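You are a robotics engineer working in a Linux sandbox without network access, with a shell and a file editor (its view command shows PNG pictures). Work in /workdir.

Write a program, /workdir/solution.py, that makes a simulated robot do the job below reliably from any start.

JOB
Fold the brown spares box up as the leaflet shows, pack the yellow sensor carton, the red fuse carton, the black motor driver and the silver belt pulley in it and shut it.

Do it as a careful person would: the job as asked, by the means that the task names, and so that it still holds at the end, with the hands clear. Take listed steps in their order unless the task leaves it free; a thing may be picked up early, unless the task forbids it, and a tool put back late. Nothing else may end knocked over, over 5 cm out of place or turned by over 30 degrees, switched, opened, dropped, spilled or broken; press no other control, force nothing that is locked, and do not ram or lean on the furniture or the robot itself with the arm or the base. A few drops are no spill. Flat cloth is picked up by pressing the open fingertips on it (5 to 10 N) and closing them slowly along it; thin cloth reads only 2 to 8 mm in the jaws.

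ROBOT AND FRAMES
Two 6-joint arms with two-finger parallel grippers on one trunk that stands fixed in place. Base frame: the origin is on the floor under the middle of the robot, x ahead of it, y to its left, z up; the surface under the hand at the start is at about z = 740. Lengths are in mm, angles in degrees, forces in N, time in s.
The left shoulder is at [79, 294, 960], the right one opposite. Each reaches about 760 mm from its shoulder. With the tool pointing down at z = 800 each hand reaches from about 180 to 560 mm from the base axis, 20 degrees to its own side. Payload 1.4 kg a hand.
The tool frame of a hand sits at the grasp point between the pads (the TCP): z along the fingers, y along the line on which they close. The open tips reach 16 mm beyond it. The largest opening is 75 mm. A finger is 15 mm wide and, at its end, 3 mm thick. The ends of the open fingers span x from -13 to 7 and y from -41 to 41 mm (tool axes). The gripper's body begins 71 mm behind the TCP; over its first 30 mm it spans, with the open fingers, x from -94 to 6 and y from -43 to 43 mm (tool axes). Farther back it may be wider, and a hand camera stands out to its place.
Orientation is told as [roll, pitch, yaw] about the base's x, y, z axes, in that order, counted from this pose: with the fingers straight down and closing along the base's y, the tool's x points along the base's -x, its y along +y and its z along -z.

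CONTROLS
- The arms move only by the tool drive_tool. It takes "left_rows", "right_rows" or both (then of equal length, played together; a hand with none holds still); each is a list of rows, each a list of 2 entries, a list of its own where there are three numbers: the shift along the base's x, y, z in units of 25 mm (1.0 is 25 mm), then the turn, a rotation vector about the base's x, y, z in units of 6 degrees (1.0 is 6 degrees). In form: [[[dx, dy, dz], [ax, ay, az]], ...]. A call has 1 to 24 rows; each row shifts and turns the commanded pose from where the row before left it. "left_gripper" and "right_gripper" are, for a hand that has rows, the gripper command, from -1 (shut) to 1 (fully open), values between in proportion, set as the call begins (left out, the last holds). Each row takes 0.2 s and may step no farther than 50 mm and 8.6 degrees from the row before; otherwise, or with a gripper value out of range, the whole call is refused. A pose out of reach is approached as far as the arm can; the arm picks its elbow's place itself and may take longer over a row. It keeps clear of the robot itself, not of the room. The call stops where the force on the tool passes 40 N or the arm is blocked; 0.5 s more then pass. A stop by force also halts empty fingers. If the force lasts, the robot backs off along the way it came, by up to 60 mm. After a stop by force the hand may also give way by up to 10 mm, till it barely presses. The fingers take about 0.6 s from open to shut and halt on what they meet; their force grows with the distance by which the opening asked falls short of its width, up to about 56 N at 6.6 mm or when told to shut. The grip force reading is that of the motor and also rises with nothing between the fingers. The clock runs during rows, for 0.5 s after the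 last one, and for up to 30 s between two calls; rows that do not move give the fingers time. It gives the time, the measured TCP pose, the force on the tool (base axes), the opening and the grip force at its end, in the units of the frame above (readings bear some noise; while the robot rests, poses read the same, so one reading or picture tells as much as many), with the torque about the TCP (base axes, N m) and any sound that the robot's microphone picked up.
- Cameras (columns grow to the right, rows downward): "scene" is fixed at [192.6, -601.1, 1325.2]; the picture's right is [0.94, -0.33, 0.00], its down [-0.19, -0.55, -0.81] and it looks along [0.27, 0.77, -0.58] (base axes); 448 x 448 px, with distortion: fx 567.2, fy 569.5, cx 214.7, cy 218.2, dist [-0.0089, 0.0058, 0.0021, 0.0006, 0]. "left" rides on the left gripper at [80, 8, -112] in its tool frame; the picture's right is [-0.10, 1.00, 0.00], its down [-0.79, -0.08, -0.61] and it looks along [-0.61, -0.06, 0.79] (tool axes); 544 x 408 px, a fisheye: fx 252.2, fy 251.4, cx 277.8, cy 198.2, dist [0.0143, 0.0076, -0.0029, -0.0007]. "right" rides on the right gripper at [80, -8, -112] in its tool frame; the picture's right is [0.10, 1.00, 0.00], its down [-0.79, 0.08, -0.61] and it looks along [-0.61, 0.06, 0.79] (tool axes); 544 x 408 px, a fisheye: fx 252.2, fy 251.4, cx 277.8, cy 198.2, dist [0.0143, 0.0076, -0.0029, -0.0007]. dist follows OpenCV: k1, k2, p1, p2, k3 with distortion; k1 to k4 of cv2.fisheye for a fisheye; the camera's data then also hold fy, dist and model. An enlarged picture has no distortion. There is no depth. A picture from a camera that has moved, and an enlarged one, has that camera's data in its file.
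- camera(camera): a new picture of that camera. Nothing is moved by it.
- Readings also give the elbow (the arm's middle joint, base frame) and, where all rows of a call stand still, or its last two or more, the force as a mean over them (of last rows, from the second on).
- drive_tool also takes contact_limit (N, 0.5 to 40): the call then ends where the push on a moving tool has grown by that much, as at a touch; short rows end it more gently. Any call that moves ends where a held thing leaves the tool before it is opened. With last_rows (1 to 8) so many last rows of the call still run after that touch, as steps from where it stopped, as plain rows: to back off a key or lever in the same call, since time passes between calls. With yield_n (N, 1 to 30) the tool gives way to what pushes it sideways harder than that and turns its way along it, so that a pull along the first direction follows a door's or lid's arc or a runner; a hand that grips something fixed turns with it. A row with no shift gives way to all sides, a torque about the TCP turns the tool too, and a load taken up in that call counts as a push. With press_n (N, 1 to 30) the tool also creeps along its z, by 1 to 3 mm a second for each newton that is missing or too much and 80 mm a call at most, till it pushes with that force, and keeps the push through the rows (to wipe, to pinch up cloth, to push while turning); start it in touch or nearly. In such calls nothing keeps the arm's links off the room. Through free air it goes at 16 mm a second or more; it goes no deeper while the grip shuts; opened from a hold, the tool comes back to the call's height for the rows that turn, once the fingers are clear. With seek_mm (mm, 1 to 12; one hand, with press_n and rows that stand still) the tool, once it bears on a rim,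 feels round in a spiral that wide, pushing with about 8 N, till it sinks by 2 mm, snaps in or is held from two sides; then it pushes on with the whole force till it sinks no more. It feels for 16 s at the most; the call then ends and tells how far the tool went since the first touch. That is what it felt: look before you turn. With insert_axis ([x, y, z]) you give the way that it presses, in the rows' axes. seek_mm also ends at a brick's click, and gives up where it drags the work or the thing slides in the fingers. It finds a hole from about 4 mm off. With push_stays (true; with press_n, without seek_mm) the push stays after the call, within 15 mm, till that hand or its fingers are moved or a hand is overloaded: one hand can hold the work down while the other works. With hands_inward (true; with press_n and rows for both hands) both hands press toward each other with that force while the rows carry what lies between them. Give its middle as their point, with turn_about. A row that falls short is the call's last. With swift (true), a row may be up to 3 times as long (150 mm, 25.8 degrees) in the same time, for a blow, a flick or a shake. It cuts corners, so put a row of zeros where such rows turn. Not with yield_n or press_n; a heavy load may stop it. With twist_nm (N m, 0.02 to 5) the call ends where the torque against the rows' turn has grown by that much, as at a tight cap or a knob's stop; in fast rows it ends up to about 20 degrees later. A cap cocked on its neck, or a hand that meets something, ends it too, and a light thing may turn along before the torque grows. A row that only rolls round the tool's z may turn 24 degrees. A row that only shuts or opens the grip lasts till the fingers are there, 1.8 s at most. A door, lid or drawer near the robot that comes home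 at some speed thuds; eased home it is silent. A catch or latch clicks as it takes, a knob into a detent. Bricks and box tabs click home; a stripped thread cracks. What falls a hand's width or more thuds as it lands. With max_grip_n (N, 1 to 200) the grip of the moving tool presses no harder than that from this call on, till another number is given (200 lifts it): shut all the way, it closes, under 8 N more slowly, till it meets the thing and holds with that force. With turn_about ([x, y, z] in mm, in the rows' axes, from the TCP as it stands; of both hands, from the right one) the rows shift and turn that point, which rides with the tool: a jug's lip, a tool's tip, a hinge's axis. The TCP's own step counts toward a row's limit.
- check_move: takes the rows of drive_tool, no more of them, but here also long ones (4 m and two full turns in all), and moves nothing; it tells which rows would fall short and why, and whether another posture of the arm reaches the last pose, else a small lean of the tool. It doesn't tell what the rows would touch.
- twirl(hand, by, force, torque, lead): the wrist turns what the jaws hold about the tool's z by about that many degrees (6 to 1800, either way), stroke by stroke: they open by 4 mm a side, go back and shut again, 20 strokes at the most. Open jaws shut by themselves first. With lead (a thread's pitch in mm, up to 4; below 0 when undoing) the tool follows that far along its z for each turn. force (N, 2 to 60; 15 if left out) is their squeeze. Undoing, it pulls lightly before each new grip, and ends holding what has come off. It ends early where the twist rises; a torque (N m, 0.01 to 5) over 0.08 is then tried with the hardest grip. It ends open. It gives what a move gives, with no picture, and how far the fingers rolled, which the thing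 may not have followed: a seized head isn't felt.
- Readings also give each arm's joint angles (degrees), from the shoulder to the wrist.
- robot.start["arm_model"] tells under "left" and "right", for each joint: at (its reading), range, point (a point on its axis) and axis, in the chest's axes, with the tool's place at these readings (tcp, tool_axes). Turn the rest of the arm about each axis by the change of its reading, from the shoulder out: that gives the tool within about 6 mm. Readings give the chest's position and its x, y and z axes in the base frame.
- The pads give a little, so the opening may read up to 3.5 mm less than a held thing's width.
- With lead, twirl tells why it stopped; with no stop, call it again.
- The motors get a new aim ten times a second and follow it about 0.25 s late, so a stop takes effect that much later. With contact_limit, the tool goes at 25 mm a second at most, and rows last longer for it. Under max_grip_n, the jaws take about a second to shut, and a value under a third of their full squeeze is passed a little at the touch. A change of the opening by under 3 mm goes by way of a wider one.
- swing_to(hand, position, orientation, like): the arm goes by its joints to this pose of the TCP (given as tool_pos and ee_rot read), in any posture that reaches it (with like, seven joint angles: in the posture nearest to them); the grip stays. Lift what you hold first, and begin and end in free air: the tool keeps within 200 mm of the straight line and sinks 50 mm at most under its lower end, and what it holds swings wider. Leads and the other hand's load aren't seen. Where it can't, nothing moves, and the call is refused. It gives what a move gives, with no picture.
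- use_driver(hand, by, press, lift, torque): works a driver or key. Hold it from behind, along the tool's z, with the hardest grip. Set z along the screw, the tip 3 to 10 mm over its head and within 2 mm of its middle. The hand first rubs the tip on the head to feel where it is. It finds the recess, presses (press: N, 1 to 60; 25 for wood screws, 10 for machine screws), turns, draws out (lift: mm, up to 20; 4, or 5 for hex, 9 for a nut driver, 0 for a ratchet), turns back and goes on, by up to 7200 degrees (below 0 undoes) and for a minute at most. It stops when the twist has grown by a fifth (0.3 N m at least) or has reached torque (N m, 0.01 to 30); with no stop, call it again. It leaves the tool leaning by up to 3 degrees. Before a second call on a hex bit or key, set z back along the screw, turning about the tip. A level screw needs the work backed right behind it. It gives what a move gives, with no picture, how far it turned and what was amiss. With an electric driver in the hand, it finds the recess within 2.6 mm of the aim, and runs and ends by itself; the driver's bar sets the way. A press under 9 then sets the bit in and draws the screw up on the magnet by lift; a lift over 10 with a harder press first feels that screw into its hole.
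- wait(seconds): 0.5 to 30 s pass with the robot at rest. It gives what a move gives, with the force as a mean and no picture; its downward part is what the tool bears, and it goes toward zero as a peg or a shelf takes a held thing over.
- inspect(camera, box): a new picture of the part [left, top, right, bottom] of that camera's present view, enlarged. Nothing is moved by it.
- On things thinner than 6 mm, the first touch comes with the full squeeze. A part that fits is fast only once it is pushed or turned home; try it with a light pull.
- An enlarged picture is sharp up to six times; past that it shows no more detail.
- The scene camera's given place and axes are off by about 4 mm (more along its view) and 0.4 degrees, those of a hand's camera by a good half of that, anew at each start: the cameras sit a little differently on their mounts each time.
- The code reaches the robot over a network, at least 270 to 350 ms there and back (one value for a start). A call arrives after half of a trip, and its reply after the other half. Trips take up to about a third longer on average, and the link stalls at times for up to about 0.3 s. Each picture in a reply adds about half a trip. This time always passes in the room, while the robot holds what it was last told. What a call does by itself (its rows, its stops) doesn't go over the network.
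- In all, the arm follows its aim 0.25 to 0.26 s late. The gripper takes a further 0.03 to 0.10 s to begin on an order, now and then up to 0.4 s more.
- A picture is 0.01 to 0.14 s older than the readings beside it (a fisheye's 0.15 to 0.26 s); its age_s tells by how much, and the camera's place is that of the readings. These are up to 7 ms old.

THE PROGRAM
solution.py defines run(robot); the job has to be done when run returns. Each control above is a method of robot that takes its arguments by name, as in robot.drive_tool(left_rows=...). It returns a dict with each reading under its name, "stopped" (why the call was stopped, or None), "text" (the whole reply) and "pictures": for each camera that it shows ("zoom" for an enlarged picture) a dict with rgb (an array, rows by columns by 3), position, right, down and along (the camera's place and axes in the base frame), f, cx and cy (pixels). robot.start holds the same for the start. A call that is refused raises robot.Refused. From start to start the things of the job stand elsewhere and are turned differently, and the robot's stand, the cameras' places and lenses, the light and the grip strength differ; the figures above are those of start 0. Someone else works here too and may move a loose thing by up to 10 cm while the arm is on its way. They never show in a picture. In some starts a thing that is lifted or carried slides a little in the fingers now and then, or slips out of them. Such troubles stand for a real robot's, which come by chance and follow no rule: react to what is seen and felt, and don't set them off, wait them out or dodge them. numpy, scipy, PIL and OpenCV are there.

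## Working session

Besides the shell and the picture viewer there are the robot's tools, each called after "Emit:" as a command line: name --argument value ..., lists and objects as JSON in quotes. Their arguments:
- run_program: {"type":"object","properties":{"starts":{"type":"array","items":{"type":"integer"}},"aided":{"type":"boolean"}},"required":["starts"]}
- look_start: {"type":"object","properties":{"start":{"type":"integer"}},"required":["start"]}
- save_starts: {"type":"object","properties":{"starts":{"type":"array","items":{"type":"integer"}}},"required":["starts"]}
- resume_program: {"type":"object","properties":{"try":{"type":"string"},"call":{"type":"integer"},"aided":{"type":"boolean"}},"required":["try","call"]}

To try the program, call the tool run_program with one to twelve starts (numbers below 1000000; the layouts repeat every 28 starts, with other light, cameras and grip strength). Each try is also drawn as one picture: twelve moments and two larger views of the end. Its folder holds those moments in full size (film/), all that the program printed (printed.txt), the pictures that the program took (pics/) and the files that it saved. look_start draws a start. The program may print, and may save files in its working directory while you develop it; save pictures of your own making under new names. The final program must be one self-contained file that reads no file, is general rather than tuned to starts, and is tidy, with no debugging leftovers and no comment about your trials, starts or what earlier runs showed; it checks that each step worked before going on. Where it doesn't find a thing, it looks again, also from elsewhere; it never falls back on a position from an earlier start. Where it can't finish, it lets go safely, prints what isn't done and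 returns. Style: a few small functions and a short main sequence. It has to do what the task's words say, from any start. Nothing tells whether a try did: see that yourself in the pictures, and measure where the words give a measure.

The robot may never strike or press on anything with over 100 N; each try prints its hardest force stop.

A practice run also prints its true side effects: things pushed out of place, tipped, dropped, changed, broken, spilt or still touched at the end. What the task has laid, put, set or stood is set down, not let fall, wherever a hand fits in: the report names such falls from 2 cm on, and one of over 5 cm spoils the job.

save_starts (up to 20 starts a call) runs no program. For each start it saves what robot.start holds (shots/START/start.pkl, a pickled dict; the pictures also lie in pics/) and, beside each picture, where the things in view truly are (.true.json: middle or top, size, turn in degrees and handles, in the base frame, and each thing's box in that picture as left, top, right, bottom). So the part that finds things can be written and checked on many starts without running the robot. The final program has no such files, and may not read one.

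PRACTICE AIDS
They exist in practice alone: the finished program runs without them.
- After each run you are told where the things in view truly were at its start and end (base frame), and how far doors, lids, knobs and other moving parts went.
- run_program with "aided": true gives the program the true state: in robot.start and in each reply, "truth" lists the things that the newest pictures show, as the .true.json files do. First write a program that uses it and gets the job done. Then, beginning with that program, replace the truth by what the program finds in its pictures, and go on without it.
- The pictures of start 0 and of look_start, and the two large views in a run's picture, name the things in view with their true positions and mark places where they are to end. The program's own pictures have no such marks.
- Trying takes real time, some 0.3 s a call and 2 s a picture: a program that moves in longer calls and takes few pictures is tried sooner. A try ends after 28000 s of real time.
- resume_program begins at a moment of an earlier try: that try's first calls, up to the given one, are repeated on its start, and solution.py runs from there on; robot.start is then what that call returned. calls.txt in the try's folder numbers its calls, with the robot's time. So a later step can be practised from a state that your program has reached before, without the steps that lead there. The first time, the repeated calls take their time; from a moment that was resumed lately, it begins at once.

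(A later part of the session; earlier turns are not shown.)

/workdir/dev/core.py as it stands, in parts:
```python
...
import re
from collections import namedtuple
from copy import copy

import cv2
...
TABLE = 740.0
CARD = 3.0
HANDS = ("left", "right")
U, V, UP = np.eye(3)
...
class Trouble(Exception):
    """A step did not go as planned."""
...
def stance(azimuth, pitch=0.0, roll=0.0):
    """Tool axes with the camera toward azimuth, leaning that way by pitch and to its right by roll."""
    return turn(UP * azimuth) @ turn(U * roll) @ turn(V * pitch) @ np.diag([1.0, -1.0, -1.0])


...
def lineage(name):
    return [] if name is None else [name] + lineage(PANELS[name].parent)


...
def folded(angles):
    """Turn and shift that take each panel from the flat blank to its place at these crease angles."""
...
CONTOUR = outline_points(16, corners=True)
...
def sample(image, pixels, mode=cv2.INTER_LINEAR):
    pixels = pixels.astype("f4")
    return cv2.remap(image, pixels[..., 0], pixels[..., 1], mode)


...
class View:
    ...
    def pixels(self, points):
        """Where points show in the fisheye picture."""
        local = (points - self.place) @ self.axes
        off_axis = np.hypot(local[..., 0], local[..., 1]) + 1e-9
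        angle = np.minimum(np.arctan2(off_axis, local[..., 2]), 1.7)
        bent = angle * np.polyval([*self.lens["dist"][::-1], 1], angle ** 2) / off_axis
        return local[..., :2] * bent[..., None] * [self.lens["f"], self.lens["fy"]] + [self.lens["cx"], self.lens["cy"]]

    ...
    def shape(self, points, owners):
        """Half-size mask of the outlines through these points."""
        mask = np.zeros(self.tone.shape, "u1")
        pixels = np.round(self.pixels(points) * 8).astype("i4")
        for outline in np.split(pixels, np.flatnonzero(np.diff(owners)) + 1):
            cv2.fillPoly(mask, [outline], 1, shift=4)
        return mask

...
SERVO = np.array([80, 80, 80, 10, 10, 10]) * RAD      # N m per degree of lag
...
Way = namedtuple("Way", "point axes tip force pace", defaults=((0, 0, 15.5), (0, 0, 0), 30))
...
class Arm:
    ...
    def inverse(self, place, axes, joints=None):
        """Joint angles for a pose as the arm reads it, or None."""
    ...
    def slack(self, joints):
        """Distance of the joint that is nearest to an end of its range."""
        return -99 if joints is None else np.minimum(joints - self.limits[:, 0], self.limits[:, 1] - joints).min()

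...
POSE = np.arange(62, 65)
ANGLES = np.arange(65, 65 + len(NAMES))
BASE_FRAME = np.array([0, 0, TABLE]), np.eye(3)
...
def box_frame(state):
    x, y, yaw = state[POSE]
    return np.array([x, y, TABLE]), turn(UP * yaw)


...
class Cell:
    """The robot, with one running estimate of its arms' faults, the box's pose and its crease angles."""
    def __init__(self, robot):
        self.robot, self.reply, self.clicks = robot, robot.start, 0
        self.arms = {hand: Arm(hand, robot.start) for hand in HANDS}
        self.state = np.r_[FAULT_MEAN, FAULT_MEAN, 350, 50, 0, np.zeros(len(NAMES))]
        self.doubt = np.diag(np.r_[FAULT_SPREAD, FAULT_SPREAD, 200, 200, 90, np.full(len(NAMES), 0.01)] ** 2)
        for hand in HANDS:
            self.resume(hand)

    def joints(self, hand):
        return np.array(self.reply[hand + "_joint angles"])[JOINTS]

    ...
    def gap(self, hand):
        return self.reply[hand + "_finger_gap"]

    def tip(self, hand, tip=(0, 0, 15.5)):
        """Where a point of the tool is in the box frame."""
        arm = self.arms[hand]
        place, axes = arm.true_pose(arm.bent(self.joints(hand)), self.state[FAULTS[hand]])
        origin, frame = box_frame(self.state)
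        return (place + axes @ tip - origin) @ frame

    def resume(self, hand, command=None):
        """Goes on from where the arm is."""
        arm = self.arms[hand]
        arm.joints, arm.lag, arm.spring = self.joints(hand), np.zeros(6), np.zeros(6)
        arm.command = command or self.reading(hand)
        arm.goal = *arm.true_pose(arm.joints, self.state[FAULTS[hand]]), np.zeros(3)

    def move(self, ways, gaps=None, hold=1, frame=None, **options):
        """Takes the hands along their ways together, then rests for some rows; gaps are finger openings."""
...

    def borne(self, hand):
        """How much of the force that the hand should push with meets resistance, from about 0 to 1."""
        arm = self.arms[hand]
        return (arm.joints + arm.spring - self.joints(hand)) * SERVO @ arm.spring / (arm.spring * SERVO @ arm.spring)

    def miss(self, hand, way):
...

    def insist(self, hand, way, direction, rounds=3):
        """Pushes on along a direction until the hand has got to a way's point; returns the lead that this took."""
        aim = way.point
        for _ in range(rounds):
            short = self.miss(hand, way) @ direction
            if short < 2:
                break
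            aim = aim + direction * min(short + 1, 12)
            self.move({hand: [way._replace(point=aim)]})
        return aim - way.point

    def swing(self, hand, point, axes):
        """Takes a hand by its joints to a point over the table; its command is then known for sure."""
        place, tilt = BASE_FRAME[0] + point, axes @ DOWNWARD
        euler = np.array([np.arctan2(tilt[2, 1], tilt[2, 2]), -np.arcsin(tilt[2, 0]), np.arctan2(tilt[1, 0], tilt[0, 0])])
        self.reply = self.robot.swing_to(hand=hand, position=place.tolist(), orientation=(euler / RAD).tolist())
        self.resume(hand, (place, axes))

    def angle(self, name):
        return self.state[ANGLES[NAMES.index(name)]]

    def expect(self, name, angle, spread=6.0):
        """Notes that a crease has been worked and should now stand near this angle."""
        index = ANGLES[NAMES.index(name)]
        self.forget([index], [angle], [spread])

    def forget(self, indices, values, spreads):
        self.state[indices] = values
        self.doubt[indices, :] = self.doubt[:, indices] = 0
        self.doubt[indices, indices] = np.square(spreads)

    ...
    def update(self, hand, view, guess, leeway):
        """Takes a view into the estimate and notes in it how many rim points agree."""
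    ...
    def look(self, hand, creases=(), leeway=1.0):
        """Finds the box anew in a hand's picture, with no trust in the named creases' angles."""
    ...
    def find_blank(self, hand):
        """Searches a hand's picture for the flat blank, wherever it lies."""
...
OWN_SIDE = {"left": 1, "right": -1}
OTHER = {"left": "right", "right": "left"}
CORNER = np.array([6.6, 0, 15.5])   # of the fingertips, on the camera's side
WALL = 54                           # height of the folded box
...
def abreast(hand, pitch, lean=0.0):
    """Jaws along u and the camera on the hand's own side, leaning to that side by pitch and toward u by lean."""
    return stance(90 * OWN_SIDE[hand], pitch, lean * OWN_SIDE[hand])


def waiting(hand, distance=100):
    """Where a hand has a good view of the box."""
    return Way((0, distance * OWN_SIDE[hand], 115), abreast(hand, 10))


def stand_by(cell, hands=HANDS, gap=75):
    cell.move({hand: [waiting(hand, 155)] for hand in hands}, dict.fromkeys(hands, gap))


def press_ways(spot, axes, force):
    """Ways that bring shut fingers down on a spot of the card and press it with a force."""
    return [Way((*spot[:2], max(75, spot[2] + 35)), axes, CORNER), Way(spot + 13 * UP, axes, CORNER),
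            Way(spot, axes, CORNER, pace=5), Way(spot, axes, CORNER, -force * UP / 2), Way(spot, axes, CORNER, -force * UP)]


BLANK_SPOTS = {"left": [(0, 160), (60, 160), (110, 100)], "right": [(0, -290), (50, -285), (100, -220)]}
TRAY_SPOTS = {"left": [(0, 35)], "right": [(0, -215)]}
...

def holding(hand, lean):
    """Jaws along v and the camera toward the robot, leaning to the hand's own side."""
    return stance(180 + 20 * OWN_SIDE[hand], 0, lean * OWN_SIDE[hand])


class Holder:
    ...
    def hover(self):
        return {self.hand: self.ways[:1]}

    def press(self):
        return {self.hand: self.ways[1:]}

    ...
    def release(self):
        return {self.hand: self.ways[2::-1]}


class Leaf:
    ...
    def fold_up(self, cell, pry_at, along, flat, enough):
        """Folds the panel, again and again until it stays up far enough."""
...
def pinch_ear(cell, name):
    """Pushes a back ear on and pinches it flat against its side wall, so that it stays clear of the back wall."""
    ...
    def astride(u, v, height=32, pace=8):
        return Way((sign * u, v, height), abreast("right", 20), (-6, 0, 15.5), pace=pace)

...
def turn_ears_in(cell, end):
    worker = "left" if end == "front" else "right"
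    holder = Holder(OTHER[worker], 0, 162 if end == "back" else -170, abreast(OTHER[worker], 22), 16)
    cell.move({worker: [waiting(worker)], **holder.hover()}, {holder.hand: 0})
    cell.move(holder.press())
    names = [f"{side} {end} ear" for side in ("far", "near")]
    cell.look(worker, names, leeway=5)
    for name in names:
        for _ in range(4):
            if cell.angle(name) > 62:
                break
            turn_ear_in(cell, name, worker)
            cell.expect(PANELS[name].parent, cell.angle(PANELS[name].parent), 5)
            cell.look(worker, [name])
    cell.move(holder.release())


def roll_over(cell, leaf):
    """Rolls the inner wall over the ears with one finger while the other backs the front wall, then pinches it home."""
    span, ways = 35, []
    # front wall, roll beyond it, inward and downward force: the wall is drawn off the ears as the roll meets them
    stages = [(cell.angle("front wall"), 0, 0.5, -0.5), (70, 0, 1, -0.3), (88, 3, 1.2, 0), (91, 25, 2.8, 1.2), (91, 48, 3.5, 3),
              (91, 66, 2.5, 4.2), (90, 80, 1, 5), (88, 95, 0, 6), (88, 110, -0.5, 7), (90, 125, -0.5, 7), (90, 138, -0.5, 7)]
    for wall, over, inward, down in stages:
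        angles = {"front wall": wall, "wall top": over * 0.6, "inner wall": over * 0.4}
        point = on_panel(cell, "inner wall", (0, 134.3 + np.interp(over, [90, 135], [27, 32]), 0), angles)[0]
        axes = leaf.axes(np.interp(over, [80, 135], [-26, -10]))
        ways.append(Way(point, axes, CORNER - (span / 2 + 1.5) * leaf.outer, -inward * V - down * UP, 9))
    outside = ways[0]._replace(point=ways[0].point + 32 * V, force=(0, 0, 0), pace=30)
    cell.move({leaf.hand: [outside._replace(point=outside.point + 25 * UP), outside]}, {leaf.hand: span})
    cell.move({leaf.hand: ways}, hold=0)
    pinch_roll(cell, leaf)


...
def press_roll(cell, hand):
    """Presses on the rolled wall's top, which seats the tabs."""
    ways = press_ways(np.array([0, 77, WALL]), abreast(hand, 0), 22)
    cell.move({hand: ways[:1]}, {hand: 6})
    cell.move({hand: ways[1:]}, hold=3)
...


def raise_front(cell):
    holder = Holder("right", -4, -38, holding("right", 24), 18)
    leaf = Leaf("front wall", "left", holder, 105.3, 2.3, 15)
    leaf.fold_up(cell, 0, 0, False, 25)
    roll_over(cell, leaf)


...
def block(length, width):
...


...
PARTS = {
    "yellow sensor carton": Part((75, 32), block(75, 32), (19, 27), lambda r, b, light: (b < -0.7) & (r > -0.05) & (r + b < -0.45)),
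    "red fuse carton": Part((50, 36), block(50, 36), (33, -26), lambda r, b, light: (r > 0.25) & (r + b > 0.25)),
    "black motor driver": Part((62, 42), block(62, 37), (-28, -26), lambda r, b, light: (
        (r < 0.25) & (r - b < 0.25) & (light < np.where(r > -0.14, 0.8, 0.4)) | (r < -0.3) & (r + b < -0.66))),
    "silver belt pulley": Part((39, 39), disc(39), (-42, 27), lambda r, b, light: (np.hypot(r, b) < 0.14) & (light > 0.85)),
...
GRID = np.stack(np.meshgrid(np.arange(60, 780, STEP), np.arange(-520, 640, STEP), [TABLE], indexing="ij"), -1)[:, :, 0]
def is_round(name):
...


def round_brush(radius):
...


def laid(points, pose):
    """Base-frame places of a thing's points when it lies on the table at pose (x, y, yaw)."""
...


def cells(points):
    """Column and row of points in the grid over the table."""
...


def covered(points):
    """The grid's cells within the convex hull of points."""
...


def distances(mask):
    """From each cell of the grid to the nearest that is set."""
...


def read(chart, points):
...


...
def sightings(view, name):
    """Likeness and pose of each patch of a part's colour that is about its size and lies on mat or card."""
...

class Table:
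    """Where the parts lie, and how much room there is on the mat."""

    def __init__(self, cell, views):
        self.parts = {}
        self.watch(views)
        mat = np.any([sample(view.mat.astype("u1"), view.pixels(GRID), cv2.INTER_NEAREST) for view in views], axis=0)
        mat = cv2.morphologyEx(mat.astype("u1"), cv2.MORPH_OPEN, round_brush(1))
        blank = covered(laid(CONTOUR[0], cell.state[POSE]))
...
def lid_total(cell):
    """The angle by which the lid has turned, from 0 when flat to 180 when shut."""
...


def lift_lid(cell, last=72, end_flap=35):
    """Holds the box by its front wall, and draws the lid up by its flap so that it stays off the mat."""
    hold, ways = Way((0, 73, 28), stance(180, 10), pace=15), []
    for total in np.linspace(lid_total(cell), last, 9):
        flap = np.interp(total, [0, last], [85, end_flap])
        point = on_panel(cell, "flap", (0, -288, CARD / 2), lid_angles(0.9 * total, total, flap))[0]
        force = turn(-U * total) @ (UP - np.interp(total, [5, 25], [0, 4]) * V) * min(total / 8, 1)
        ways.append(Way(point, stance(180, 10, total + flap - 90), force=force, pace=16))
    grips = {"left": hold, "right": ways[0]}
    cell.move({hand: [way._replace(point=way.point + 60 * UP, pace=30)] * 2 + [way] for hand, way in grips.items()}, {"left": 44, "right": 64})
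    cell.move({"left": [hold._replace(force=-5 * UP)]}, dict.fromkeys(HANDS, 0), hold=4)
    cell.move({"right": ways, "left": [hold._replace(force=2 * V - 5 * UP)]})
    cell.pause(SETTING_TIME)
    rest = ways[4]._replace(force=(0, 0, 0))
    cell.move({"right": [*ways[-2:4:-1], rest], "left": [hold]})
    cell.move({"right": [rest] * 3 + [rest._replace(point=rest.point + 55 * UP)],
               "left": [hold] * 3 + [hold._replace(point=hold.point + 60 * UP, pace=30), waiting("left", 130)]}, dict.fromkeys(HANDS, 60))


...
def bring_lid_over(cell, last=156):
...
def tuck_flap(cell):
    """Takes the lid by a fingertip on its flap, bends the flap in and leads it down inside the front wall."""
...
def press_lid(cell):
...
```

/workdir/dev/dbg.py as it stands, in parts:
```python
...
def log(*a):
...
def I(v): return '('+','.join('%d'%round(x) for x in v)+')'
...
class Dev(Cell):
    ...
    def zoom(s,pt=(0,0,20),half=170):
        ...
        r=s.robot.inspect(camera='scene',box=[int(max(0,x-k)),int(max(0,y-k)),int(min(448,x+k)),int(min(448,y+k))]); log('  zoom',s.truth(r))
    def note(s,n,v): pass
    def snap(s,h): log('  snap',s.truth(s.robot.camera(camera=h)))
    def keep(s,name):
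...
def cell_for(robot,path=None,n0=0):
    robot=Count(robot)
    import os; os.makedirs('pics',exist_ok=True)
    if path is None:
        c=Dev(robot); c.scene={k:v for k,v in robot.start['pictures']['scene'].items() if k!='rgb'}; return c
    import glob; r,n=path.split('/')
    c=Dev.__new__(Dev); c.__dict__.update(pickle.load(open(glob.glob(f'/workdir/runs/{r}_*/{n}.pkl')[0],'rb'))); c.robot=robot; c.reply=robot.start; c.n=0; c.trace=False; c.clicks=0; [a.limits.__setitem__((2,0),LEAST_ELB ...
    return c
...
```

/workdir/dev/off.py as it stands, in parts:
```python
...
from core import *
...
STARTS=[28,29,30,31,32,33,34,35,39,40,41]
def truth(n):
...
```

View /workdir/tmp/a.png

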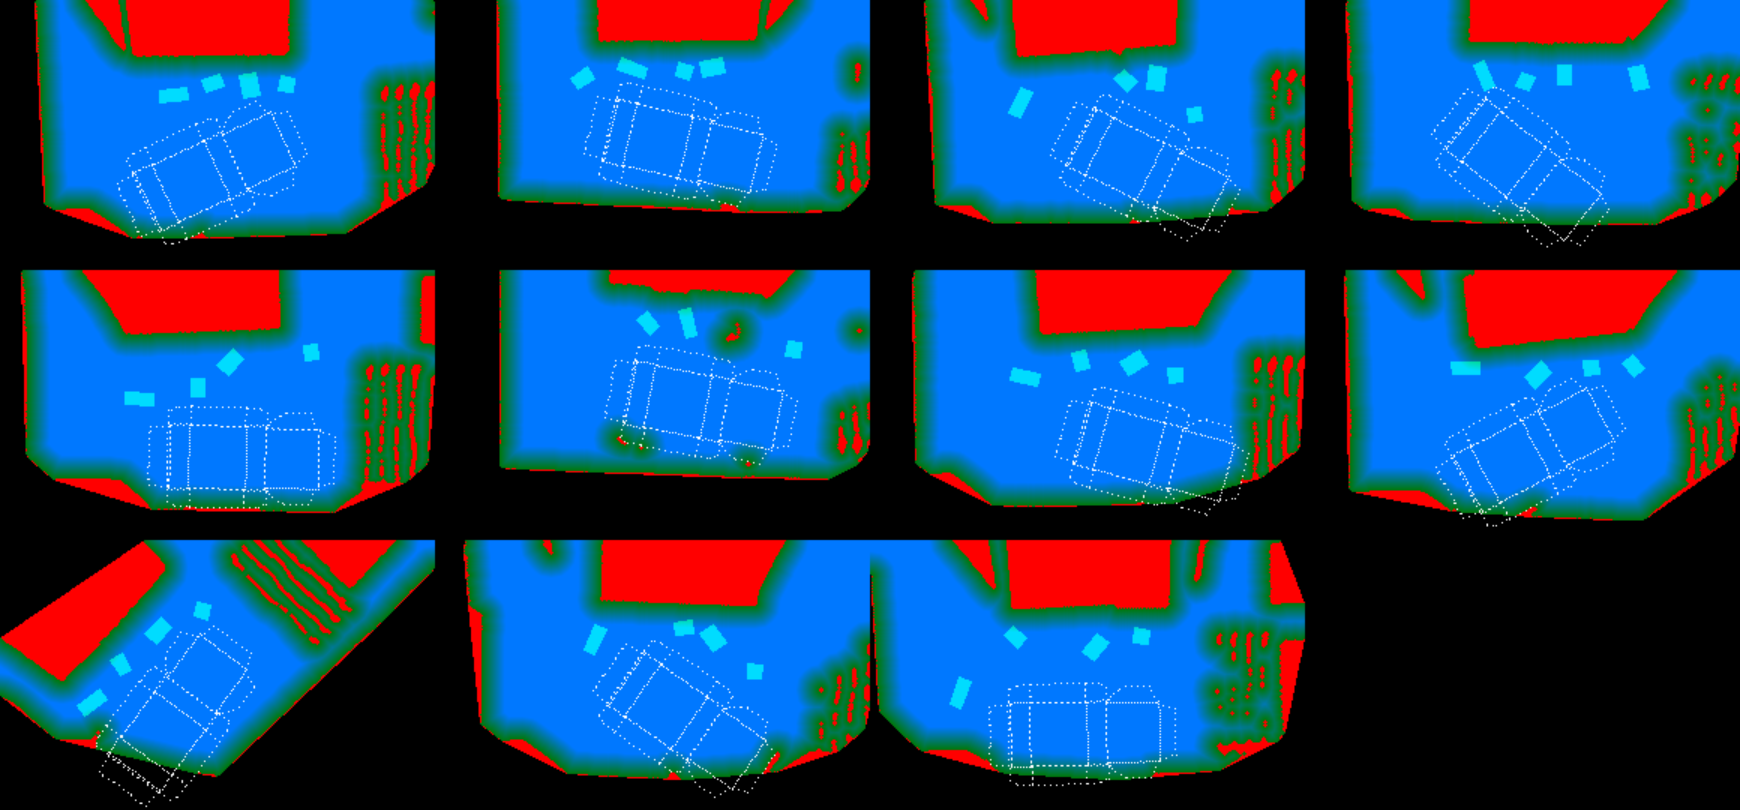

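```bash
cd /workdir && cp -r src bak/src_080 && python3 - <<'E'
s=open('src/f_parts.py').read()
i=s.index('class Table:')
s=s[:i]+'''LOOKOUTS = [(hand, Way((x, y * OWN_SIDE[hand], z), stance(180 + off * OWN_SIDE[hand], pitch)))
            for x, y, z, off, pitch in ((450, 200, 140, 0, 25), (490, 110, 140, -15, 35), (430, 330, 130, 0, 25),
                                        (340, 120, 170, 0, 5), (300, 300, 150, -60, 0)) for hand in HANDS]


def aside(hand):
    return Way((300, 280 * OWN_SIDE[hand], 130), stance(180, 10))


def look_from(cell, hand, way):
    cell.move({hand: [way], OTHER[hand]: [aside(OTHER[hand])]}, {hand: 75}, hold=2, frame=BASE_FRAME)
    return cell.look(hand, leeway=3)


class Table:
    """Where the parts lie, and how much room there is on the mat."""

    def __init__(self, cell, views):
        self.parts = {}
        self.watch(views)
        for name in PARTS:
            self.find(cell, name)
        mat = np.any([sample(view.mat.astype("u1"), view.pixels(GRID), cv2.INTER_NEAREST) for view in views], axis=0)
        mat = cv2.morphologyEx(mat.astype("u1"), cv2.MORPH_OPEN, round_brush(1))
        blank = covered(laid(CONTOUR[0], cell.state[POSE]))
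        regions = cv2.connectedComponents(mat | cv2.dilate(blank, round_brush(4)) | cv2.dilate(self.taken(), round_brush(7)))[1]
        free = regions == regions[blank > 0].max()
        table = covered(GRID[free & (mat > 0)])
        self.to_fixtures = distances(cv2.erode(table, round_brush(4)) & ~free)
        self.room = distances(1 - (table & free))

    def watch(self, views):
        """Notes where the views show parts."""
        for name in PARTS:
            found = [(fit - np.linalg.norm(view.place[:2] - pose[:2]) / 2000, pose)
                     for view in views for fit, pose in sightings(view, name)]
            fit, pose = max(found, key=lambda sighting: sighting[0], default=(0, None))
            if fit > 0.62:
                self.parts[name] = pose

    def find(self, cell, name):
        """A part's pose; if it is not known, the hands look for it from one place after another."""
        for hand, way in LOOKOUTS:
            if name not in self.parts:
                self.watch([look_from(cell, hand, way)])
        if name not in self.parts:
            raise Trouble(f"the {name} is not to be seen")
        return self.parts[name]

    def footprint(self, name):
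        return laid(block(*PARTS[name].size), self.parts[name])

    def taken(self, but=None):
        """The grid's cells on which parts lie."""
        return sum((covered(self.footprint(name)) for name in self.parts if name != but), np.zeros(GRID.shape[:2], "u1"))


# ---------------------------------------------------------------------------- moving the parts

GRIP = np.array([-2, 0, 8.0])   # of the tool, where it holds a part
CARRYING_HEIGHT = WALL + 26


class Grasp(namedtuple("Grasp", "hand azimuth pitch roll")):
    """How a hand stands to a part: the camera toward azimuth, along the part's length."""

    def over(self, pose, height, force=0, pace=30):
        return Way((*pose[:2], height), stance(*self[1:]), GRIP, -force * UP, pace)

    def descent(self, pose):
        return [self.over(pose, 32, pace=14), self.over(pose, 14, pace=6), self.over(pose, 8, 3, 3)]

    def for_laying(self, pose):
        """The same hold, turned so that the part lies along a pose."""
        return Grasp(self.hand, 180 + pose[2], np.clip(self.pitch, 5, 28), 0)


def grasp_for(cell, name, pose, hands):
    """The handiest grasp across a part's width that one of the hands can reach, or None."""
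    if is_round(name):
        azimuths = [(azimuth, 0) for azimuth in range(100, 261, 20)]
    else:
        azimuths = [((pose[2] + half + skew) % 360, abs(skew)) for half in (0, 180) for skew in (0, 10, -10)]
    choices = [(skew + 1.5 * abs(roll) + abs(pitch - 16) / 2 + abs(azimuth - 180) / 15 - pose[1] * OWN_SIDE[hand] / 40,
                Grasp(hand, azimuth, pitch, roll)) for hand in hands for azimuth, skew in azimuths
               for pitch in (-10, 3, 16, 26, 35, 44) for roll in (0, 8, -8, 15, -15)]
    return next((grasp for _, grasp in sorted(choices)
                 if all(cell.reaches(grasp.hand, grasp.over(pose, height)) for height in (8, CARRYING_HEIGHT))), None)


def holds_part(cell, hand):
    return 14 < cell.gap(hand) < 66


def pick_up(cell, table, name, hands=HANDS):
    """Goes over a part, looks at it from there and grips it; returns the grasp."""
    looked = None
    for _ in range(8):
        pose = table.find(cell, name)
        grasp = grasp_for(cell, name, pose, hands)
        if grasp is None:
            raise Trouble(f"the {name} lies out of reach")
        hand, above = grasp.hand, grasp.over(pose, CARRYING_HEIGHT)
        if looked is None or looked[0] != hand or np.linalg.norm(looked[1] - pose[:2]) > 30 or abs(looked[2] - grasp.azimuth) > 25:
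            ready = Way((400, 170 * OWN_SIDE[hand], 110), stance(180, 15))
            cell.move({hand: [ready, above], OTHER[hand]: [aside(OTHER[hand])]}, {hand: 75}, hold=2, frame=BASE_FRAME)
            del table.parts[name]
            table.watch([cell.look(hand, leeway=3)])
            looked = (hand, pose[:2], grasp.azimuth) if name in table.parts else None
            continue
        cell.move({hand: [above, *grasp.descent(pose)]}, {hand: min(PARTS[name].size[1] + 28, 75)}, frame=BASE_FRAME)
        if cell.tip(hand, GRIP)[2] < 20:
            cell.move({hand: [grasp.over(pose, 8, 1)]}, {hand: 0}, hold=6, frame=BASE_FRAME, max_grip_n=28)
            cell.move({hand: [grasp.over(pose, 26, pace=8)]}, frame=BASE_FRAME)
            if holds_part(cell, hand):
                cell.carrier = hand
                return grasp
        cell.move({hand: [grasp.over(pose, 26), above]}, {hand: 75}, frame=BASE_FRAME, max_grip_n=200)
        looked = None
    raise Trouble(f"the {name} does not come up")


def carry(cell, grasp, pose, height):
    """Takes the held part over a pose; returns whether it is still in the fingers."""
    hand, laying = grasp.hand, grasp.for_laying(pose)
    here = cell.arms[hand].goal[0] + cell.arms[hand].goal[1] @ GRIP
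    cell.move({hand: [grasp.over(here, height, pace=20), laying.over(pose, height)]}, hold=2, frame=BASE_FRAME)
    return holds_part(cell, hand)


def set_down(cell, grasp, pose):
    """Lowers the held part until it stands at a pose and lets go; returns False, still holding it, if it meets something."""
    hand, laying = grasp.hand, grasp.for_laying(pose)
    cell.move({hand: [laying.over(pose, cell.tip(hand, GRIP)[2]), *laying.descent(pose), laying.over(pose, 7, 5)]}, hold=2, frame=BASE_FRAME)
    down = cell.tip(hand, GRIP)[2] < 26
    if down:
        cell.move({hand: [laying.over(pose, 8, 1)]}, {hand: cell.gap(hand) + 10}, hold=3, frame=BASE_FRAME, max_grip_n=200)
        cell.carrier = None
    cell.move({hand: [laying.over(pose, 35, pace=8), laying.over(pose, CARRYING_HEIGHT, pace=15)]}, hold=0, frame=BASE_FRAME)
    return down


def slot_pose(cell, name):
    return np.r_[laid([*PARTS[name].slot, 0], cell.state[POSE])[:2], cell.state[POSE][2]]


def is_packed(cell, table, name):
    """Whether a part is known to lie in the box, clear of the wings' and the flap's ways."""
    if name not in table.parts:
        return False
    origin, frame = box_frame(cell.state)
    corners = (laid(PARTS[name].shape, table.parts[name]) - origin) @ frame
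    return (np.abs(corners[:, :2]) < [76, 68]).all()


def pack(cell, table, name):
    for _ in range(5):
        if is_packed(cell, table, name):
            return
        grasp = pick_up(cell, table, name)
        hand = grasp.hand
        del table.parts[name]
        for _ in range(3):
            if not carry(cell, grasp, slot_pose(cell, name), CARRYING_HEIGHT):
                break
            grasp = grasp.for_laying(slot_pose(cell, name))
            cell.look(hand, leeway=4)
            if set_down(cell, grasp, slot_pose(cell, name)):
                table.parts[name] = slot_pose(cell, name)
                break
        else:
            raise Trouble(f"the {name} does not go into the box")
        cell.carrier = None
        cell.move({hand: [Way((25, 0, 115), stance(180, 5))]}, {hand: 75}, hold=2, max_grip_n=200)
        table.watch([cell.look(hand, leeway=3)])
    raise Trouble(f"the {name} does not stay in the box")


def parking_spot(cell, table, name, grasp, zone):
    """The nearest pose off the zone where a part can be laid from a grasp, or None."""
    radius = np.hypot(*PARTS[name].size) / 2
    free = np.minimum(table.room, distances(zone | table.taken(but=name)) - 12) > radius + 16
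    spots = GRID[::4, ::4][free[::4, ::4]] * [1, 1, 0]
    reach = np.linalg.norm((spots - cell.arms[grasp.hand].pivots[0])[:, :2], axis=1)
    spots = spots[(reach < 540) & (spots[:, 0] > 270)]
    spots = spots[np.argsort(np.linalg.norm((spots - table.parts[name])[:, :2], axis=1) + 0.5 * spots[:, 0])]
    return next((spot for spot in spots if cell.reaches(grasp.hand, grasp.for_laying(spot).over(spot, 8))), None)


def park(cell, table, name, zone):
    """Lays a part down off the zone; returns False if no hand can."""
    grasps = [grasp_for(cell, name, table.parts[name], hands) for hands in (HANDS, ["left"], ["right"])]
    for grasp in filter(None, grasps):
        spot = parking_spot(cell, table, name, grasp, zone)
        if spot is not None:
            grasp = pick_up(cell, table, name, [grasp.hand])
            del table.parts[name]
            height = CARRYING_HEIGHT if cell.angle("far side") > 20 else 46
            if carry(cell, grasp, spot, height) and set_down(cell, grasp, spot):
                table.parts[name] = spot
            elif holds_part(cell, grasp.hand):
                raise Trouble(f"the {name} meets something")
            cell.carrier = None
            cell.move({}, {grasp.hand: 75}, hold=3, max_grip_n=200)
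            table.watch([cell.look(grasp.hand, leeway=3)])
            table.find(cell, name)
            return True
    return False
'''
open('src/f_parts.py','w').write(s)

s=open('src/e_fold.py').read()
i=s.index('BLANK_SPOTS ='); j=s.index('def holding(')
s=s[:i]+s[j:]
s=s.replace('''            cell.look(worker, [name])
    cell.move(holder.release())
''','''            cell.look(worker, [name])
        else:
            if cell.angle(name) < 50:
                raise Trouble(f"the {name} does not turn in")
        if end == "back":
            pinch_ear(cell, name)
            cell.expect(name, 102, 5)
    cell.move(holder.release())
''')
s=s.replace('''Way((sign * u, v, height), abreast("right", 20), (-6, 0, 15.5), pace=pace)''','''Way((sign * u, v, height), abreast("right", 26), (-6, 0, 15.5), pace=pace)''')
s=s.replace('''    for wall, over, inward, down in stages:
''','''    for wall, over, inward, down in stages:
        over = max(over, cell.angle("wall top") + cell.angle("inner wall") - 10)
''')
s=s.replace('''    leaf.fold_up(cell, 0, 0, False, 25)
    roll_over(cell, leaf)
''','''    if cell.angle("wall top") < 30:
        leaf.fold_up(cell, 0, 0, False, 25)
    else:
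        cell.move({"left": [waiting("left", 155)], **holder.hover()}, {"right": 0})
        cell.move(holder.press())
        cell.look("left", ["front wall"], leeway=5)
    clicks = cell.clicks
    roll_over(cell, leaf)
    for name in "front wall", "wall top", "inner wall":
        cell.expect(name, 90, 1.5)
    cell.look("left", ["front wall"] if cell.clicks < clicks + 2 else [], leeway=8)
    if cell.angle("front wall") < 80:
        cell.expect("wall top", 56)
        cell.expect("inner wall", 45, 10)
        raise Trouble("the front wall's tabs do not hold")
    for side in "far", "near":
        cell.expect(side + " side", 90, 1.5)
        cell.expect(side + " front ear", 90, 1)
    if cell.clicks < clicks + 2:
        press_roll(cell, "left")
''')
open('src/e_fold.py','w').write(s)

s=open('src/d_cell.py').read()
i=s.index('    def insist('); j=s.index('    def swing(')
s=s[:i]+s[j:]
s=s.replace('''    def borne(self, hand):
        """How much of the force that the hand should push with meets resistance, from about 0 to 1."""
        arm = self.arms[hand]
        return (arm.joints + arm.spring - self.joints(hand)) * SERVO @ arm.spring / (arm.spring * SERVO @ arm.spring)
''','''    def reaches(self, hand, way):
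        """Whether the hand can take up a way's pose, given over the table, with room to spare."""
        arm = self.arms[hand]
        return arm.slack(arm.inverse(BASE_FRAME[0] + way.point - way.axes @ way.tip, way.axes)) > 7
''')
s=s.replace("self.robot, self.reply, self.clicks = robot, robot.start, 0","self.robot, self.reply, self.clicks, self.carrier = robot, robot.start, 0, None")
open('src/d_cell.py','w').write(s)

s=open('dev/dbg.py').read()
s=s.replace("    def note(s,n,v): pass","""    def borne(self, hand):
        arm = self.arms[hand]
        return (arm.joints + arm.spring - self.joints(hand)) * SERVO @ arm.spring / (arm.spring * SERVO @ arm.spring)""")
s=s.replace("c.clicks=0;","c.clicks=0; c.carrier=None;")
open('dev/dbg.py','w').write(s)

s=open('src/g_lid.py').read()
s=s.replace("stance(180, 10, total + flap - 90)","stance(180, 22, total + flap - 90)")
s+='''

def shut_lid(cell):
    if lid_total(cell) < 20:
        lift_lid(cell)
        cell.expect("lid", 3)
        cell.expect("flap", 60, 12)
    cell.move({"right": [Way((0, -260, 200), abreast("right", 10))]}, {"right": 75})
    cell.look("right", ["back wall"], leeway=5)
    bring_lid_over(cell)
    cell.expect("back wall", 90, 1)
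    cell.expect("lid", 63, 5)
    cell.expect("flap", cell.angle("flap"), 5)
    cell.look("left", leeway=4)
    tuck_flap(cell)
    press_lid(cell)
    for name in "lid", "flap", "far wing", "near wing":
        cell.expect(name, 90, 2)
    cell.move({"left": [Way((-20, 40, 110), stance(180, 10))]}, {"left": 75}, hold=3)
    cell.look("left", ["lid"], leeway=5)
    if cell.angle("lid") < 84:
        cell.expect("back wall", 60, 15)
        cell.expect("lid", 40, 15)
        cell.expect("flap", 60, 15)
        raise Trouble("the lid springs open")
'''
open('src/g_lid.py','w').write(s)
open('src/h_main.py','w').write('''

# ---------------------------------------------------------------------------- making room

# Where the box is best worked on (x, y, yaw), how far off that will do, and where fingers must find the mat
Stage = namedtuple("Stage", "ideal leeway landings")
FOR_WALLS = Stage((396, 50, 0), (9, 35, 4), [(151, 10, 0), (-151, -10, 0), (0, 199, 0), (0, -170, 0)])
FOR_FLAPS = Stage((388, 90, 0), (16, 65, 5), [(139, -215, 0), (-139, -215, 0), (0, -328, 0)])
FOR_LID = Stage((355, 35, 0), (25, 40, 5), [(-80, 70, 0), (-80, -70, 0)])
DRAG_SPOTS = {"left": [("inner wall", 0, 160), ("inner wall", 60, 160), ("far front ear", 110, 100), ("floor", 0, 35)],
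              "right": [("flap", 0, -290), ("flap", 50, -285), ("far wing", 100, -220), ("lid", 0, -215),
                        ("lid", 45, -165), ("back wall", 0, -105)]}


def box_outline(cell):
    """The card's rim as it is folded now, in the box frame."""
    turns, shifts = folded(cell.state[ANGLES])
    return np.einsum("nij,nj->ni", turns[CONTOUR[2]], CONTOUR[0]) + shifts[CONTOUR[2]]


def work_pose(cell, table, stage):
    """The best pose of the box for a stage; its present one if that is nearly as good."""
    outline = box_outline(cell)

    def cost(pose):
        cramped = np.r_[16 - read(table.room, laid(stage.landings, pose)), 16 - read(table.to_fixtures, laid(outline, pose)).min()]
        return np.square(np.r_[(pose - stage.ideal) / stage.leeway, np.maximum(cramped, 0) / 4]).sum()

    poses = [stage.ideal + np.array([x, y, 0]) * stage.leeway for x in np.arange(-2, 2.1, 0.5) for y in np.arange(-2, 2.1, 0.2)]
    best, now = min(poses, key=cost), cell.state[POSE]
    return best if cost(now) > cost(best) + 2 else now


def swept(cell, stage, target):
    """Points that the card and the fingers come to while the box goes to a pose and is worked on there."""
    card = [laid(box_outline(cell), pose) for pose in np.linspace(cell.state[POSE], target, 5)[1:]]
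    return np.vstack([*card, laid(np.multiply(stage.landings, 1.06), target)])


def slide(cell, table, target):
    """Drags the card by two spots that lie flat, under the fingertips, to a pose."""
    poses = np.linspace(cell.state[POSE], target, 7)
    down, along, up = {}, {}, {}
    for hand in HANDS:
        paths = [np.array([laid([u, v, CARD], pose) - TABLE * UP for pose in poses])
                 for panel, u, v in DRAG_SPOTS[hand] if all(cell.angle(name) < 15 for name in lineage(panel))]
        path = max(paths, key=lambda p: min(p[:, 0].min(), 235) + 5 * min(read(table.room, p).min(), 8))
        axes = abreast(hand, 10)
        down[hand] = press_ways(path[0], axes, 7)
        along[hand] = [Way(b, axes, CORNER, 3.6 * (b - a) / (np.linalg.norm(b - a) + 0.5) - 7 * UP, 20) for a, b in zip(path, path[1:])]
        up[hand] = [Way(path[-1], axes, CORNER, -7 * UP), Way(path[-1], axes, CORNER), Way(path[-1] + 72 * UP, axes, CORNER)]
    for ways in down, along, up:
        cell.move(ways, dict.fromkeys(HANDS, 0), frame=BASE_FRAME)
    cell.forget(POSE, target, [15, 15, 5])


def make_room(cell, table, stage):
    """Lays aside the parts that are in a stage's way, and slides the box to where both hands can work round it."""
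    fixed = set()
    for _ in range(8):
        stand_by(cell)
        table.watch([cell.look("left", leeway=8), cell.look("right")])
        target = work_pose(cell, table, stage)
        to_zone = distances(covered(swept(cell, stage, target)))
        in_way = [name for name in table.parts.keys() - fixed
                  if read(to_zone, table.footprint(name)).min() < 10 and not is_packed(cell, table, name)]
        if in_way:
            zone = covered(np.vstack([swept(cell, s, work_pose(cell, table, s)) for s in (FOR_WALLS, FOR_FLAPS, FOR_LID)]))
            fixed.update(name for name in sorted(in_way) if not park(cell, table, name, zone))
        elif np.array_equal(target, cell.state[POSE]):
            return
        else:
            slide(cell, table, target)


# ---------------------------------------------------------------------------- the job

def go_home(cell):
    for hand in HANDS:
        cell.swing(hand, (320, 30 + 160 * OWN_SIDE[hand], 170), stance(180 - 10 * OWN_SIDE[hand]))


def survey(cell):
    """Finds the blank, the parts and the free mat."""
    go_home(cell)
    views = [cell.find_blank("left"), cell.look("right")]
    for hand, way in LOOKOUTS[4:]:
        if not any(view.agreeing for view in views):
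            cell.move({hand: [way], OTHER[hand]: [aside(OTHER[hand])]}, hold=2, frame=BASE_FRAME)
            views.append(cell.find_blank(hand))
    if not any(view.agreeing for view in views):
        raise Trouble("the blank is not to be seen")
    cell.move({hand: [Way((440, 40 + 180 * OWN_SIDE[hand], 140), stance(180, 25))] for hand in HANDS}, hold=2, frame=BASE_FRAME)
    return Table(cell, views + [cell.look(hand) for hand in HANDS])


def let_go(cell):
    """Eases off, sets down what is carried, opens the fingers and takes both hands up and clear."""
    def shifted(hand, rise, force=0):
        place, axes, _ = cell.arms[hand].goal
        return [Way(place - BASE_FRAME[0] + rise * UP, axes, (0, 0, 0), -force * UP, 10)]

    for hand in HANDS:
        cell.resume(hand, cell.arms[hand].command)
    lowering = {hand: shifted(hand, 8 - cell.tip(hand, GRIP)[2], 2) for hand in HANDS if hand == cell.carrier}
    steps = [({hand: shifted(hand, 0) for hand in HANDS} | lowering, {}), ({}, {hand: min(cell.gap(hand) + 14, 75) for hand in HANDS})]
    steps += [({hand: shifted(hand, max(100 - cell.tip(hand)[2], 30))}, {}) for hand in HANDS]
    for ways, gaps in steps:
        with suppress(Trouble):
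            cell.move(ways, gaps, hold=3, frame=BASE_FRAME, max_grip_n=200)
    cell.carrier = None
    go_home(cell)
    cell.move({}, dict.fromkeys(HANDS, 75), hold=3)


def attempt(cell, step, *args, room=None):
    """Does a step, after making room for it; after trouble it lets go, looks at the box and tries again."""
    for tries_left in range(3, -1, -1):
        try:
            if room:
                make_room(cell, *room)
            return step(cell, *args)
        except (Trouble, cell.robot.Refused) as trouble:
            print("Trouble:", trouble)
            let_go(cell)
            if not tries_left:
                raise
            for hand in HANDS:
                cell.look(hand, leeway=15)


def job(table):
    """The steps in the leaflet's order: what each achieves, where the box lies for it, and how it is done."""
    return [("far side wall up", FOR_WALLS, raise_side, 1),
            ("near side wall up", FOR_WALLS, raise_side, -1),
            ("front ears in", FOR_WALLS, turn_ears_in, "front"),
            ("back ears in", FOR_WALLS, turn_ears_in, "back"),
            ("front wall rolled over", FOR_WALLS, raise_front),
            ("near wing up", FOR_FLAPS, raise_wing, -1),
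            ("far wing up", FOR_FLAPS, raise_wing, 1),
            ("flap up", FOR_FLAPS, raise_flap),
            *[(name + " packed", None if k else FOR_LID, pack, table, name) for k, name in enumerate(PARTS)],
            ("lid shut", None, shut_lid)]


def run(robot):
    cell, steps = Cell(robot), job(None)
    try:
        table = attempt(cell, survey)
        steps = job(table)
        while steps:
            _, stage, *step = steps[0]
            attempt(cell, *step, room=stage and (table, stage))
            print("Done:", steps.pop(0)[0])
        stand_by(cell)
    except (Trouble, robot.Refused):
        print("Not done:", ", ".join(step[0] for step in steps))
''')
s=open('src/a_geometry.py').read()
s=s.replace("from collections import namedtuple\n","from collections import namedtuple\nfrom contextlib import suppress\n")
open('src/a_geometry.py','w').write(s)
E
./build.sh; cat > tmp/s7.py <<'E'
import sys,time; sys.path.insert(0,'/workdir/dev')
from off import *
import core
S=pickle.load(open('/workdir/tmp/survey.pkl','rb'))
ims=[]
for n in STARTS:
    c,vs=S[n]; t0=time.time()
    Table.find=lambda s,c,name: s.parts.setdefault(name,np.array([*truth(n)[name]['centre'][:2],truth(n)[name]['yaw']]))
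    T=Table(c,vs); out=[]
    im=np.dstack([np.clip(T.room*2,0,155),np.clip(T.room*60,0,80)+T.taken()*100,(T.to_fixtures==0)*255]).astype('u1')
    P=[work_pose(c,T,s) for s in (FOR_WALLS,FOR_FLAPS,FOR_LID)]
    zone=covered(np.vstack([swept(c,s,p) for s,p in zip((FOR_WALLS,FOR_FLAPS,FOR_LID),P)]))
    for p in cells(laid(CONTOUR[0],P[0])): cv2.circle(im,tuple(int(x) for x in p),0,(255,255,255),-1)
    im[zone>0]+=30
    for s,p in zip((FOR_WALLS,FOR_FLAPS),P):
      tz=distances(covered(swept(c,s,p)))
      for name in sorted(T.parts):
        if read(tz,T.footprint(name)).min()<10:
            for g in filter(None,[grasp_for(c,name,T.parts[name],h) for h in (HANDS,['left'],['right'])]):
                spot=parking_spot(c,T,name,g,zone)
                if spot is not None: out.append('%s %s(%d,%d)'%(name[:3],g.hand[0],*spot[:2])); T.parts[name]=spot; im[covered(T.footprint(name))>0]=(0,255,255); break
            else: out.append(name[:3]+' NONE')
      out.append('|')
    print(n,'%.1f'%(time.time()-t0),*[p[:2].round() for p in P],*out)
    ims.append(im[::-1,::-1])
ims.append(ims[0]*0)
cv2.imwrite('tmp/a.png',cv2.resize(np.vstack([np.hstack(ims[i:i+4]) for i in (0,4,8)]),None,fx=1.4,fy=1.4))
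E
python3 tmp/s7.py
```

```text
28 3.3 [396.  50.] [388.  90.] [355.  35.] bla r(588,-216) red l(540,280) sil r(508,-296) yel l(444,360) | |
29 0.2 [396.  50.] [388.  90.] [355.  35.] | |
30 5.4 [396.  50.] [388.  90.] [355.  35.] bla r(588,-200) red r(540,-280) sil r(460,-328) yel l(540,296) | |
31 2.2 [396.  50.] [388.  90.] [355.  35.] sil l(588,248) yel l(524,328) | |
32 2.5 [396.  50.] [388.  90.] [355.  35.] bla l(540,296) red l(284,328) yel l(380,360) | |
33 0.4 [400.  50.] [388.  90.] [342.  27.] | |
34 2.8 [396.  50.] [388.  90.] [355.  35.] bla r(572,-232) red l(588,232) sil r(492,-312) yel l(460,344) | |
35 2.2 [396.  50.] [388.  90.] [355.  35.] bla l(300,360) sil r(444,-328) yel l(556,280) | |
39 5.1 [392.  78.] [396. 181.] [355.  35.] bla l(348,504) red l(396,584) | yel NONE |
40 4.1 [396.  50.] [388.  90.] [355.  35.] bla r(556,-264) red l(284,328) sil r(348,-344) yel l(540,296) | |
41 2.1 [396.  50.] [388.  90.] [355.  43.] bla l(476,344) sil r(572,-216) | red l(572,312) |
```

View /workdir/tmp/a.png

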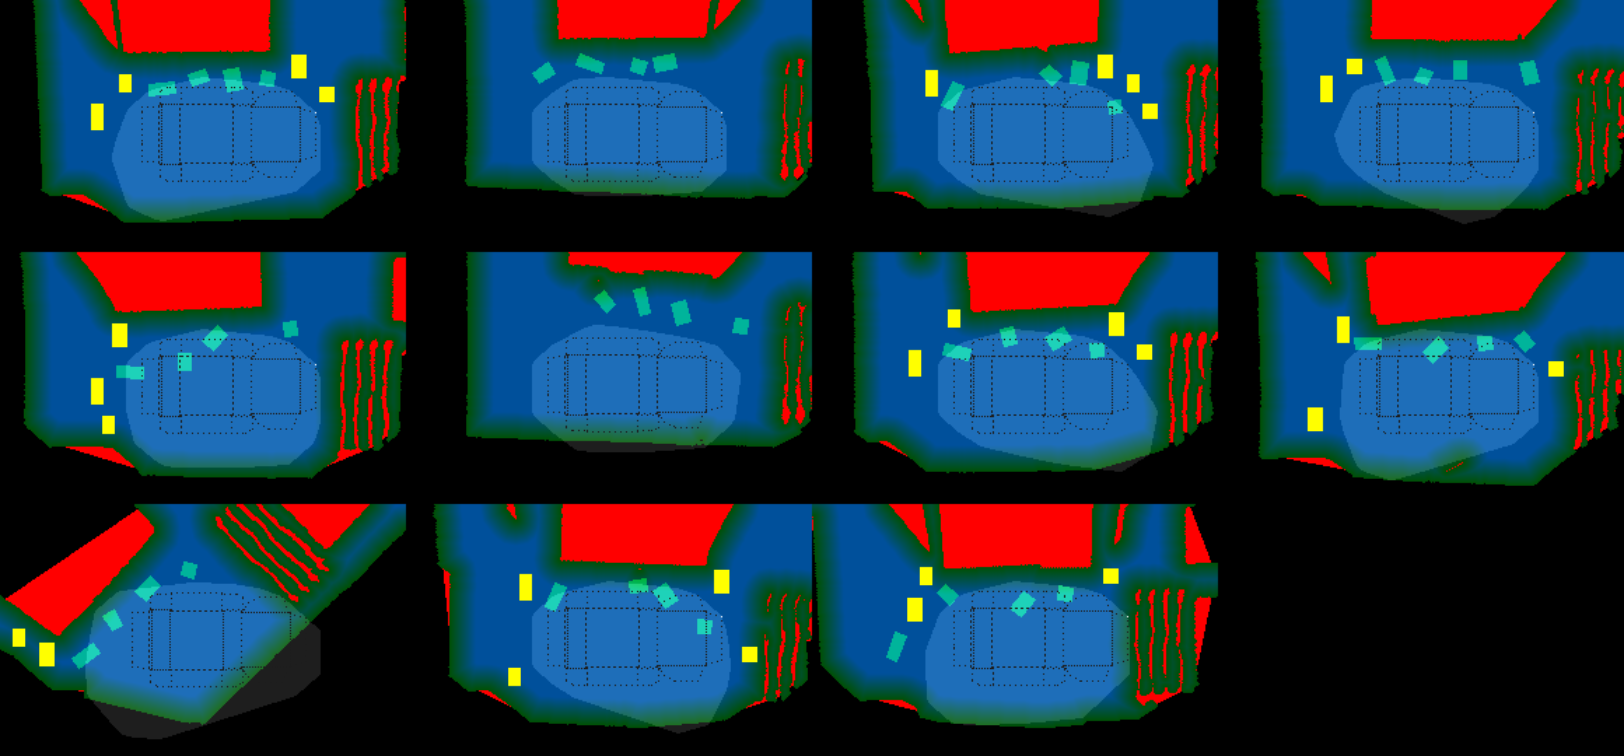

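```bash
cd /workdir && cat >> dev/dbg.py <<'E'
core.print=lambda *a: log('PRINT',*a)
def items(r):
    return ' '.join('%s%s'%(x['name'][:3],I([*x['centre'],x['yaw'],x.get('tilt',0)])) for x in r.get('truth') or [] if x['name'] in PARTS)
_watch=Table.watch
def watch(s,views):
    b={k:v.copy() for k,v in s.parts.items()}; _watch(s,views)
    log('  W',*['%s%s'%(k[:3],I(v)) for k,v in s.parts.items() if k not in b or np.abs(v-b[k])[:2].max()>2])
Table.watch=watch
_truth=Dev.truth
def truth2(s,r):
    out=_truth(s,r); last=s.last
    for x in r.get('truth') or []:
        if x['name'] in PARTS:
            p=np.array([*x['centre'],x['yaw'],x.get('tilt',0)])
            if np.abs(p-last.get(x['name'],0)).max()>1.9: last[x['name']]=p; out+=' '+x['name'][:3]+I(p)
    return out
Dev.truth=truth2
def full(robot,path=None,first=0,last=99):
    c=cell_for(robot,path)
    try:
        if not hasattr(c,'table'): c.table=attempt(c,survey); c.keep('s')
        for k,(name,stage,*step) in enumerate(job(c.table)):
            if first<=k<=last:
                log('STEP',k,name)
                attempt(c,*step,room=stage and (c.table,stage)); c.zoom(); c.keep('k%d'%k)
        stand_by(c)
    except (Trouble,robot.Refused) as e: log('GAVE UP',e)
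    return c
E
cat > solution.py <<'E'
import sys; sys.path.insert(0,'/workdir/dev')
from dbg import *
def run(robot):
    c=cell_for(robot,'078/slid')
    t=Table.__new__(Table); t.parts={}; c.table=t
    for name in PARTS:
        log('STEP',name); attempt(c,pack,t,name); c.zoom(); c.keep(name[:3])
E
```

```text
(no output)
```

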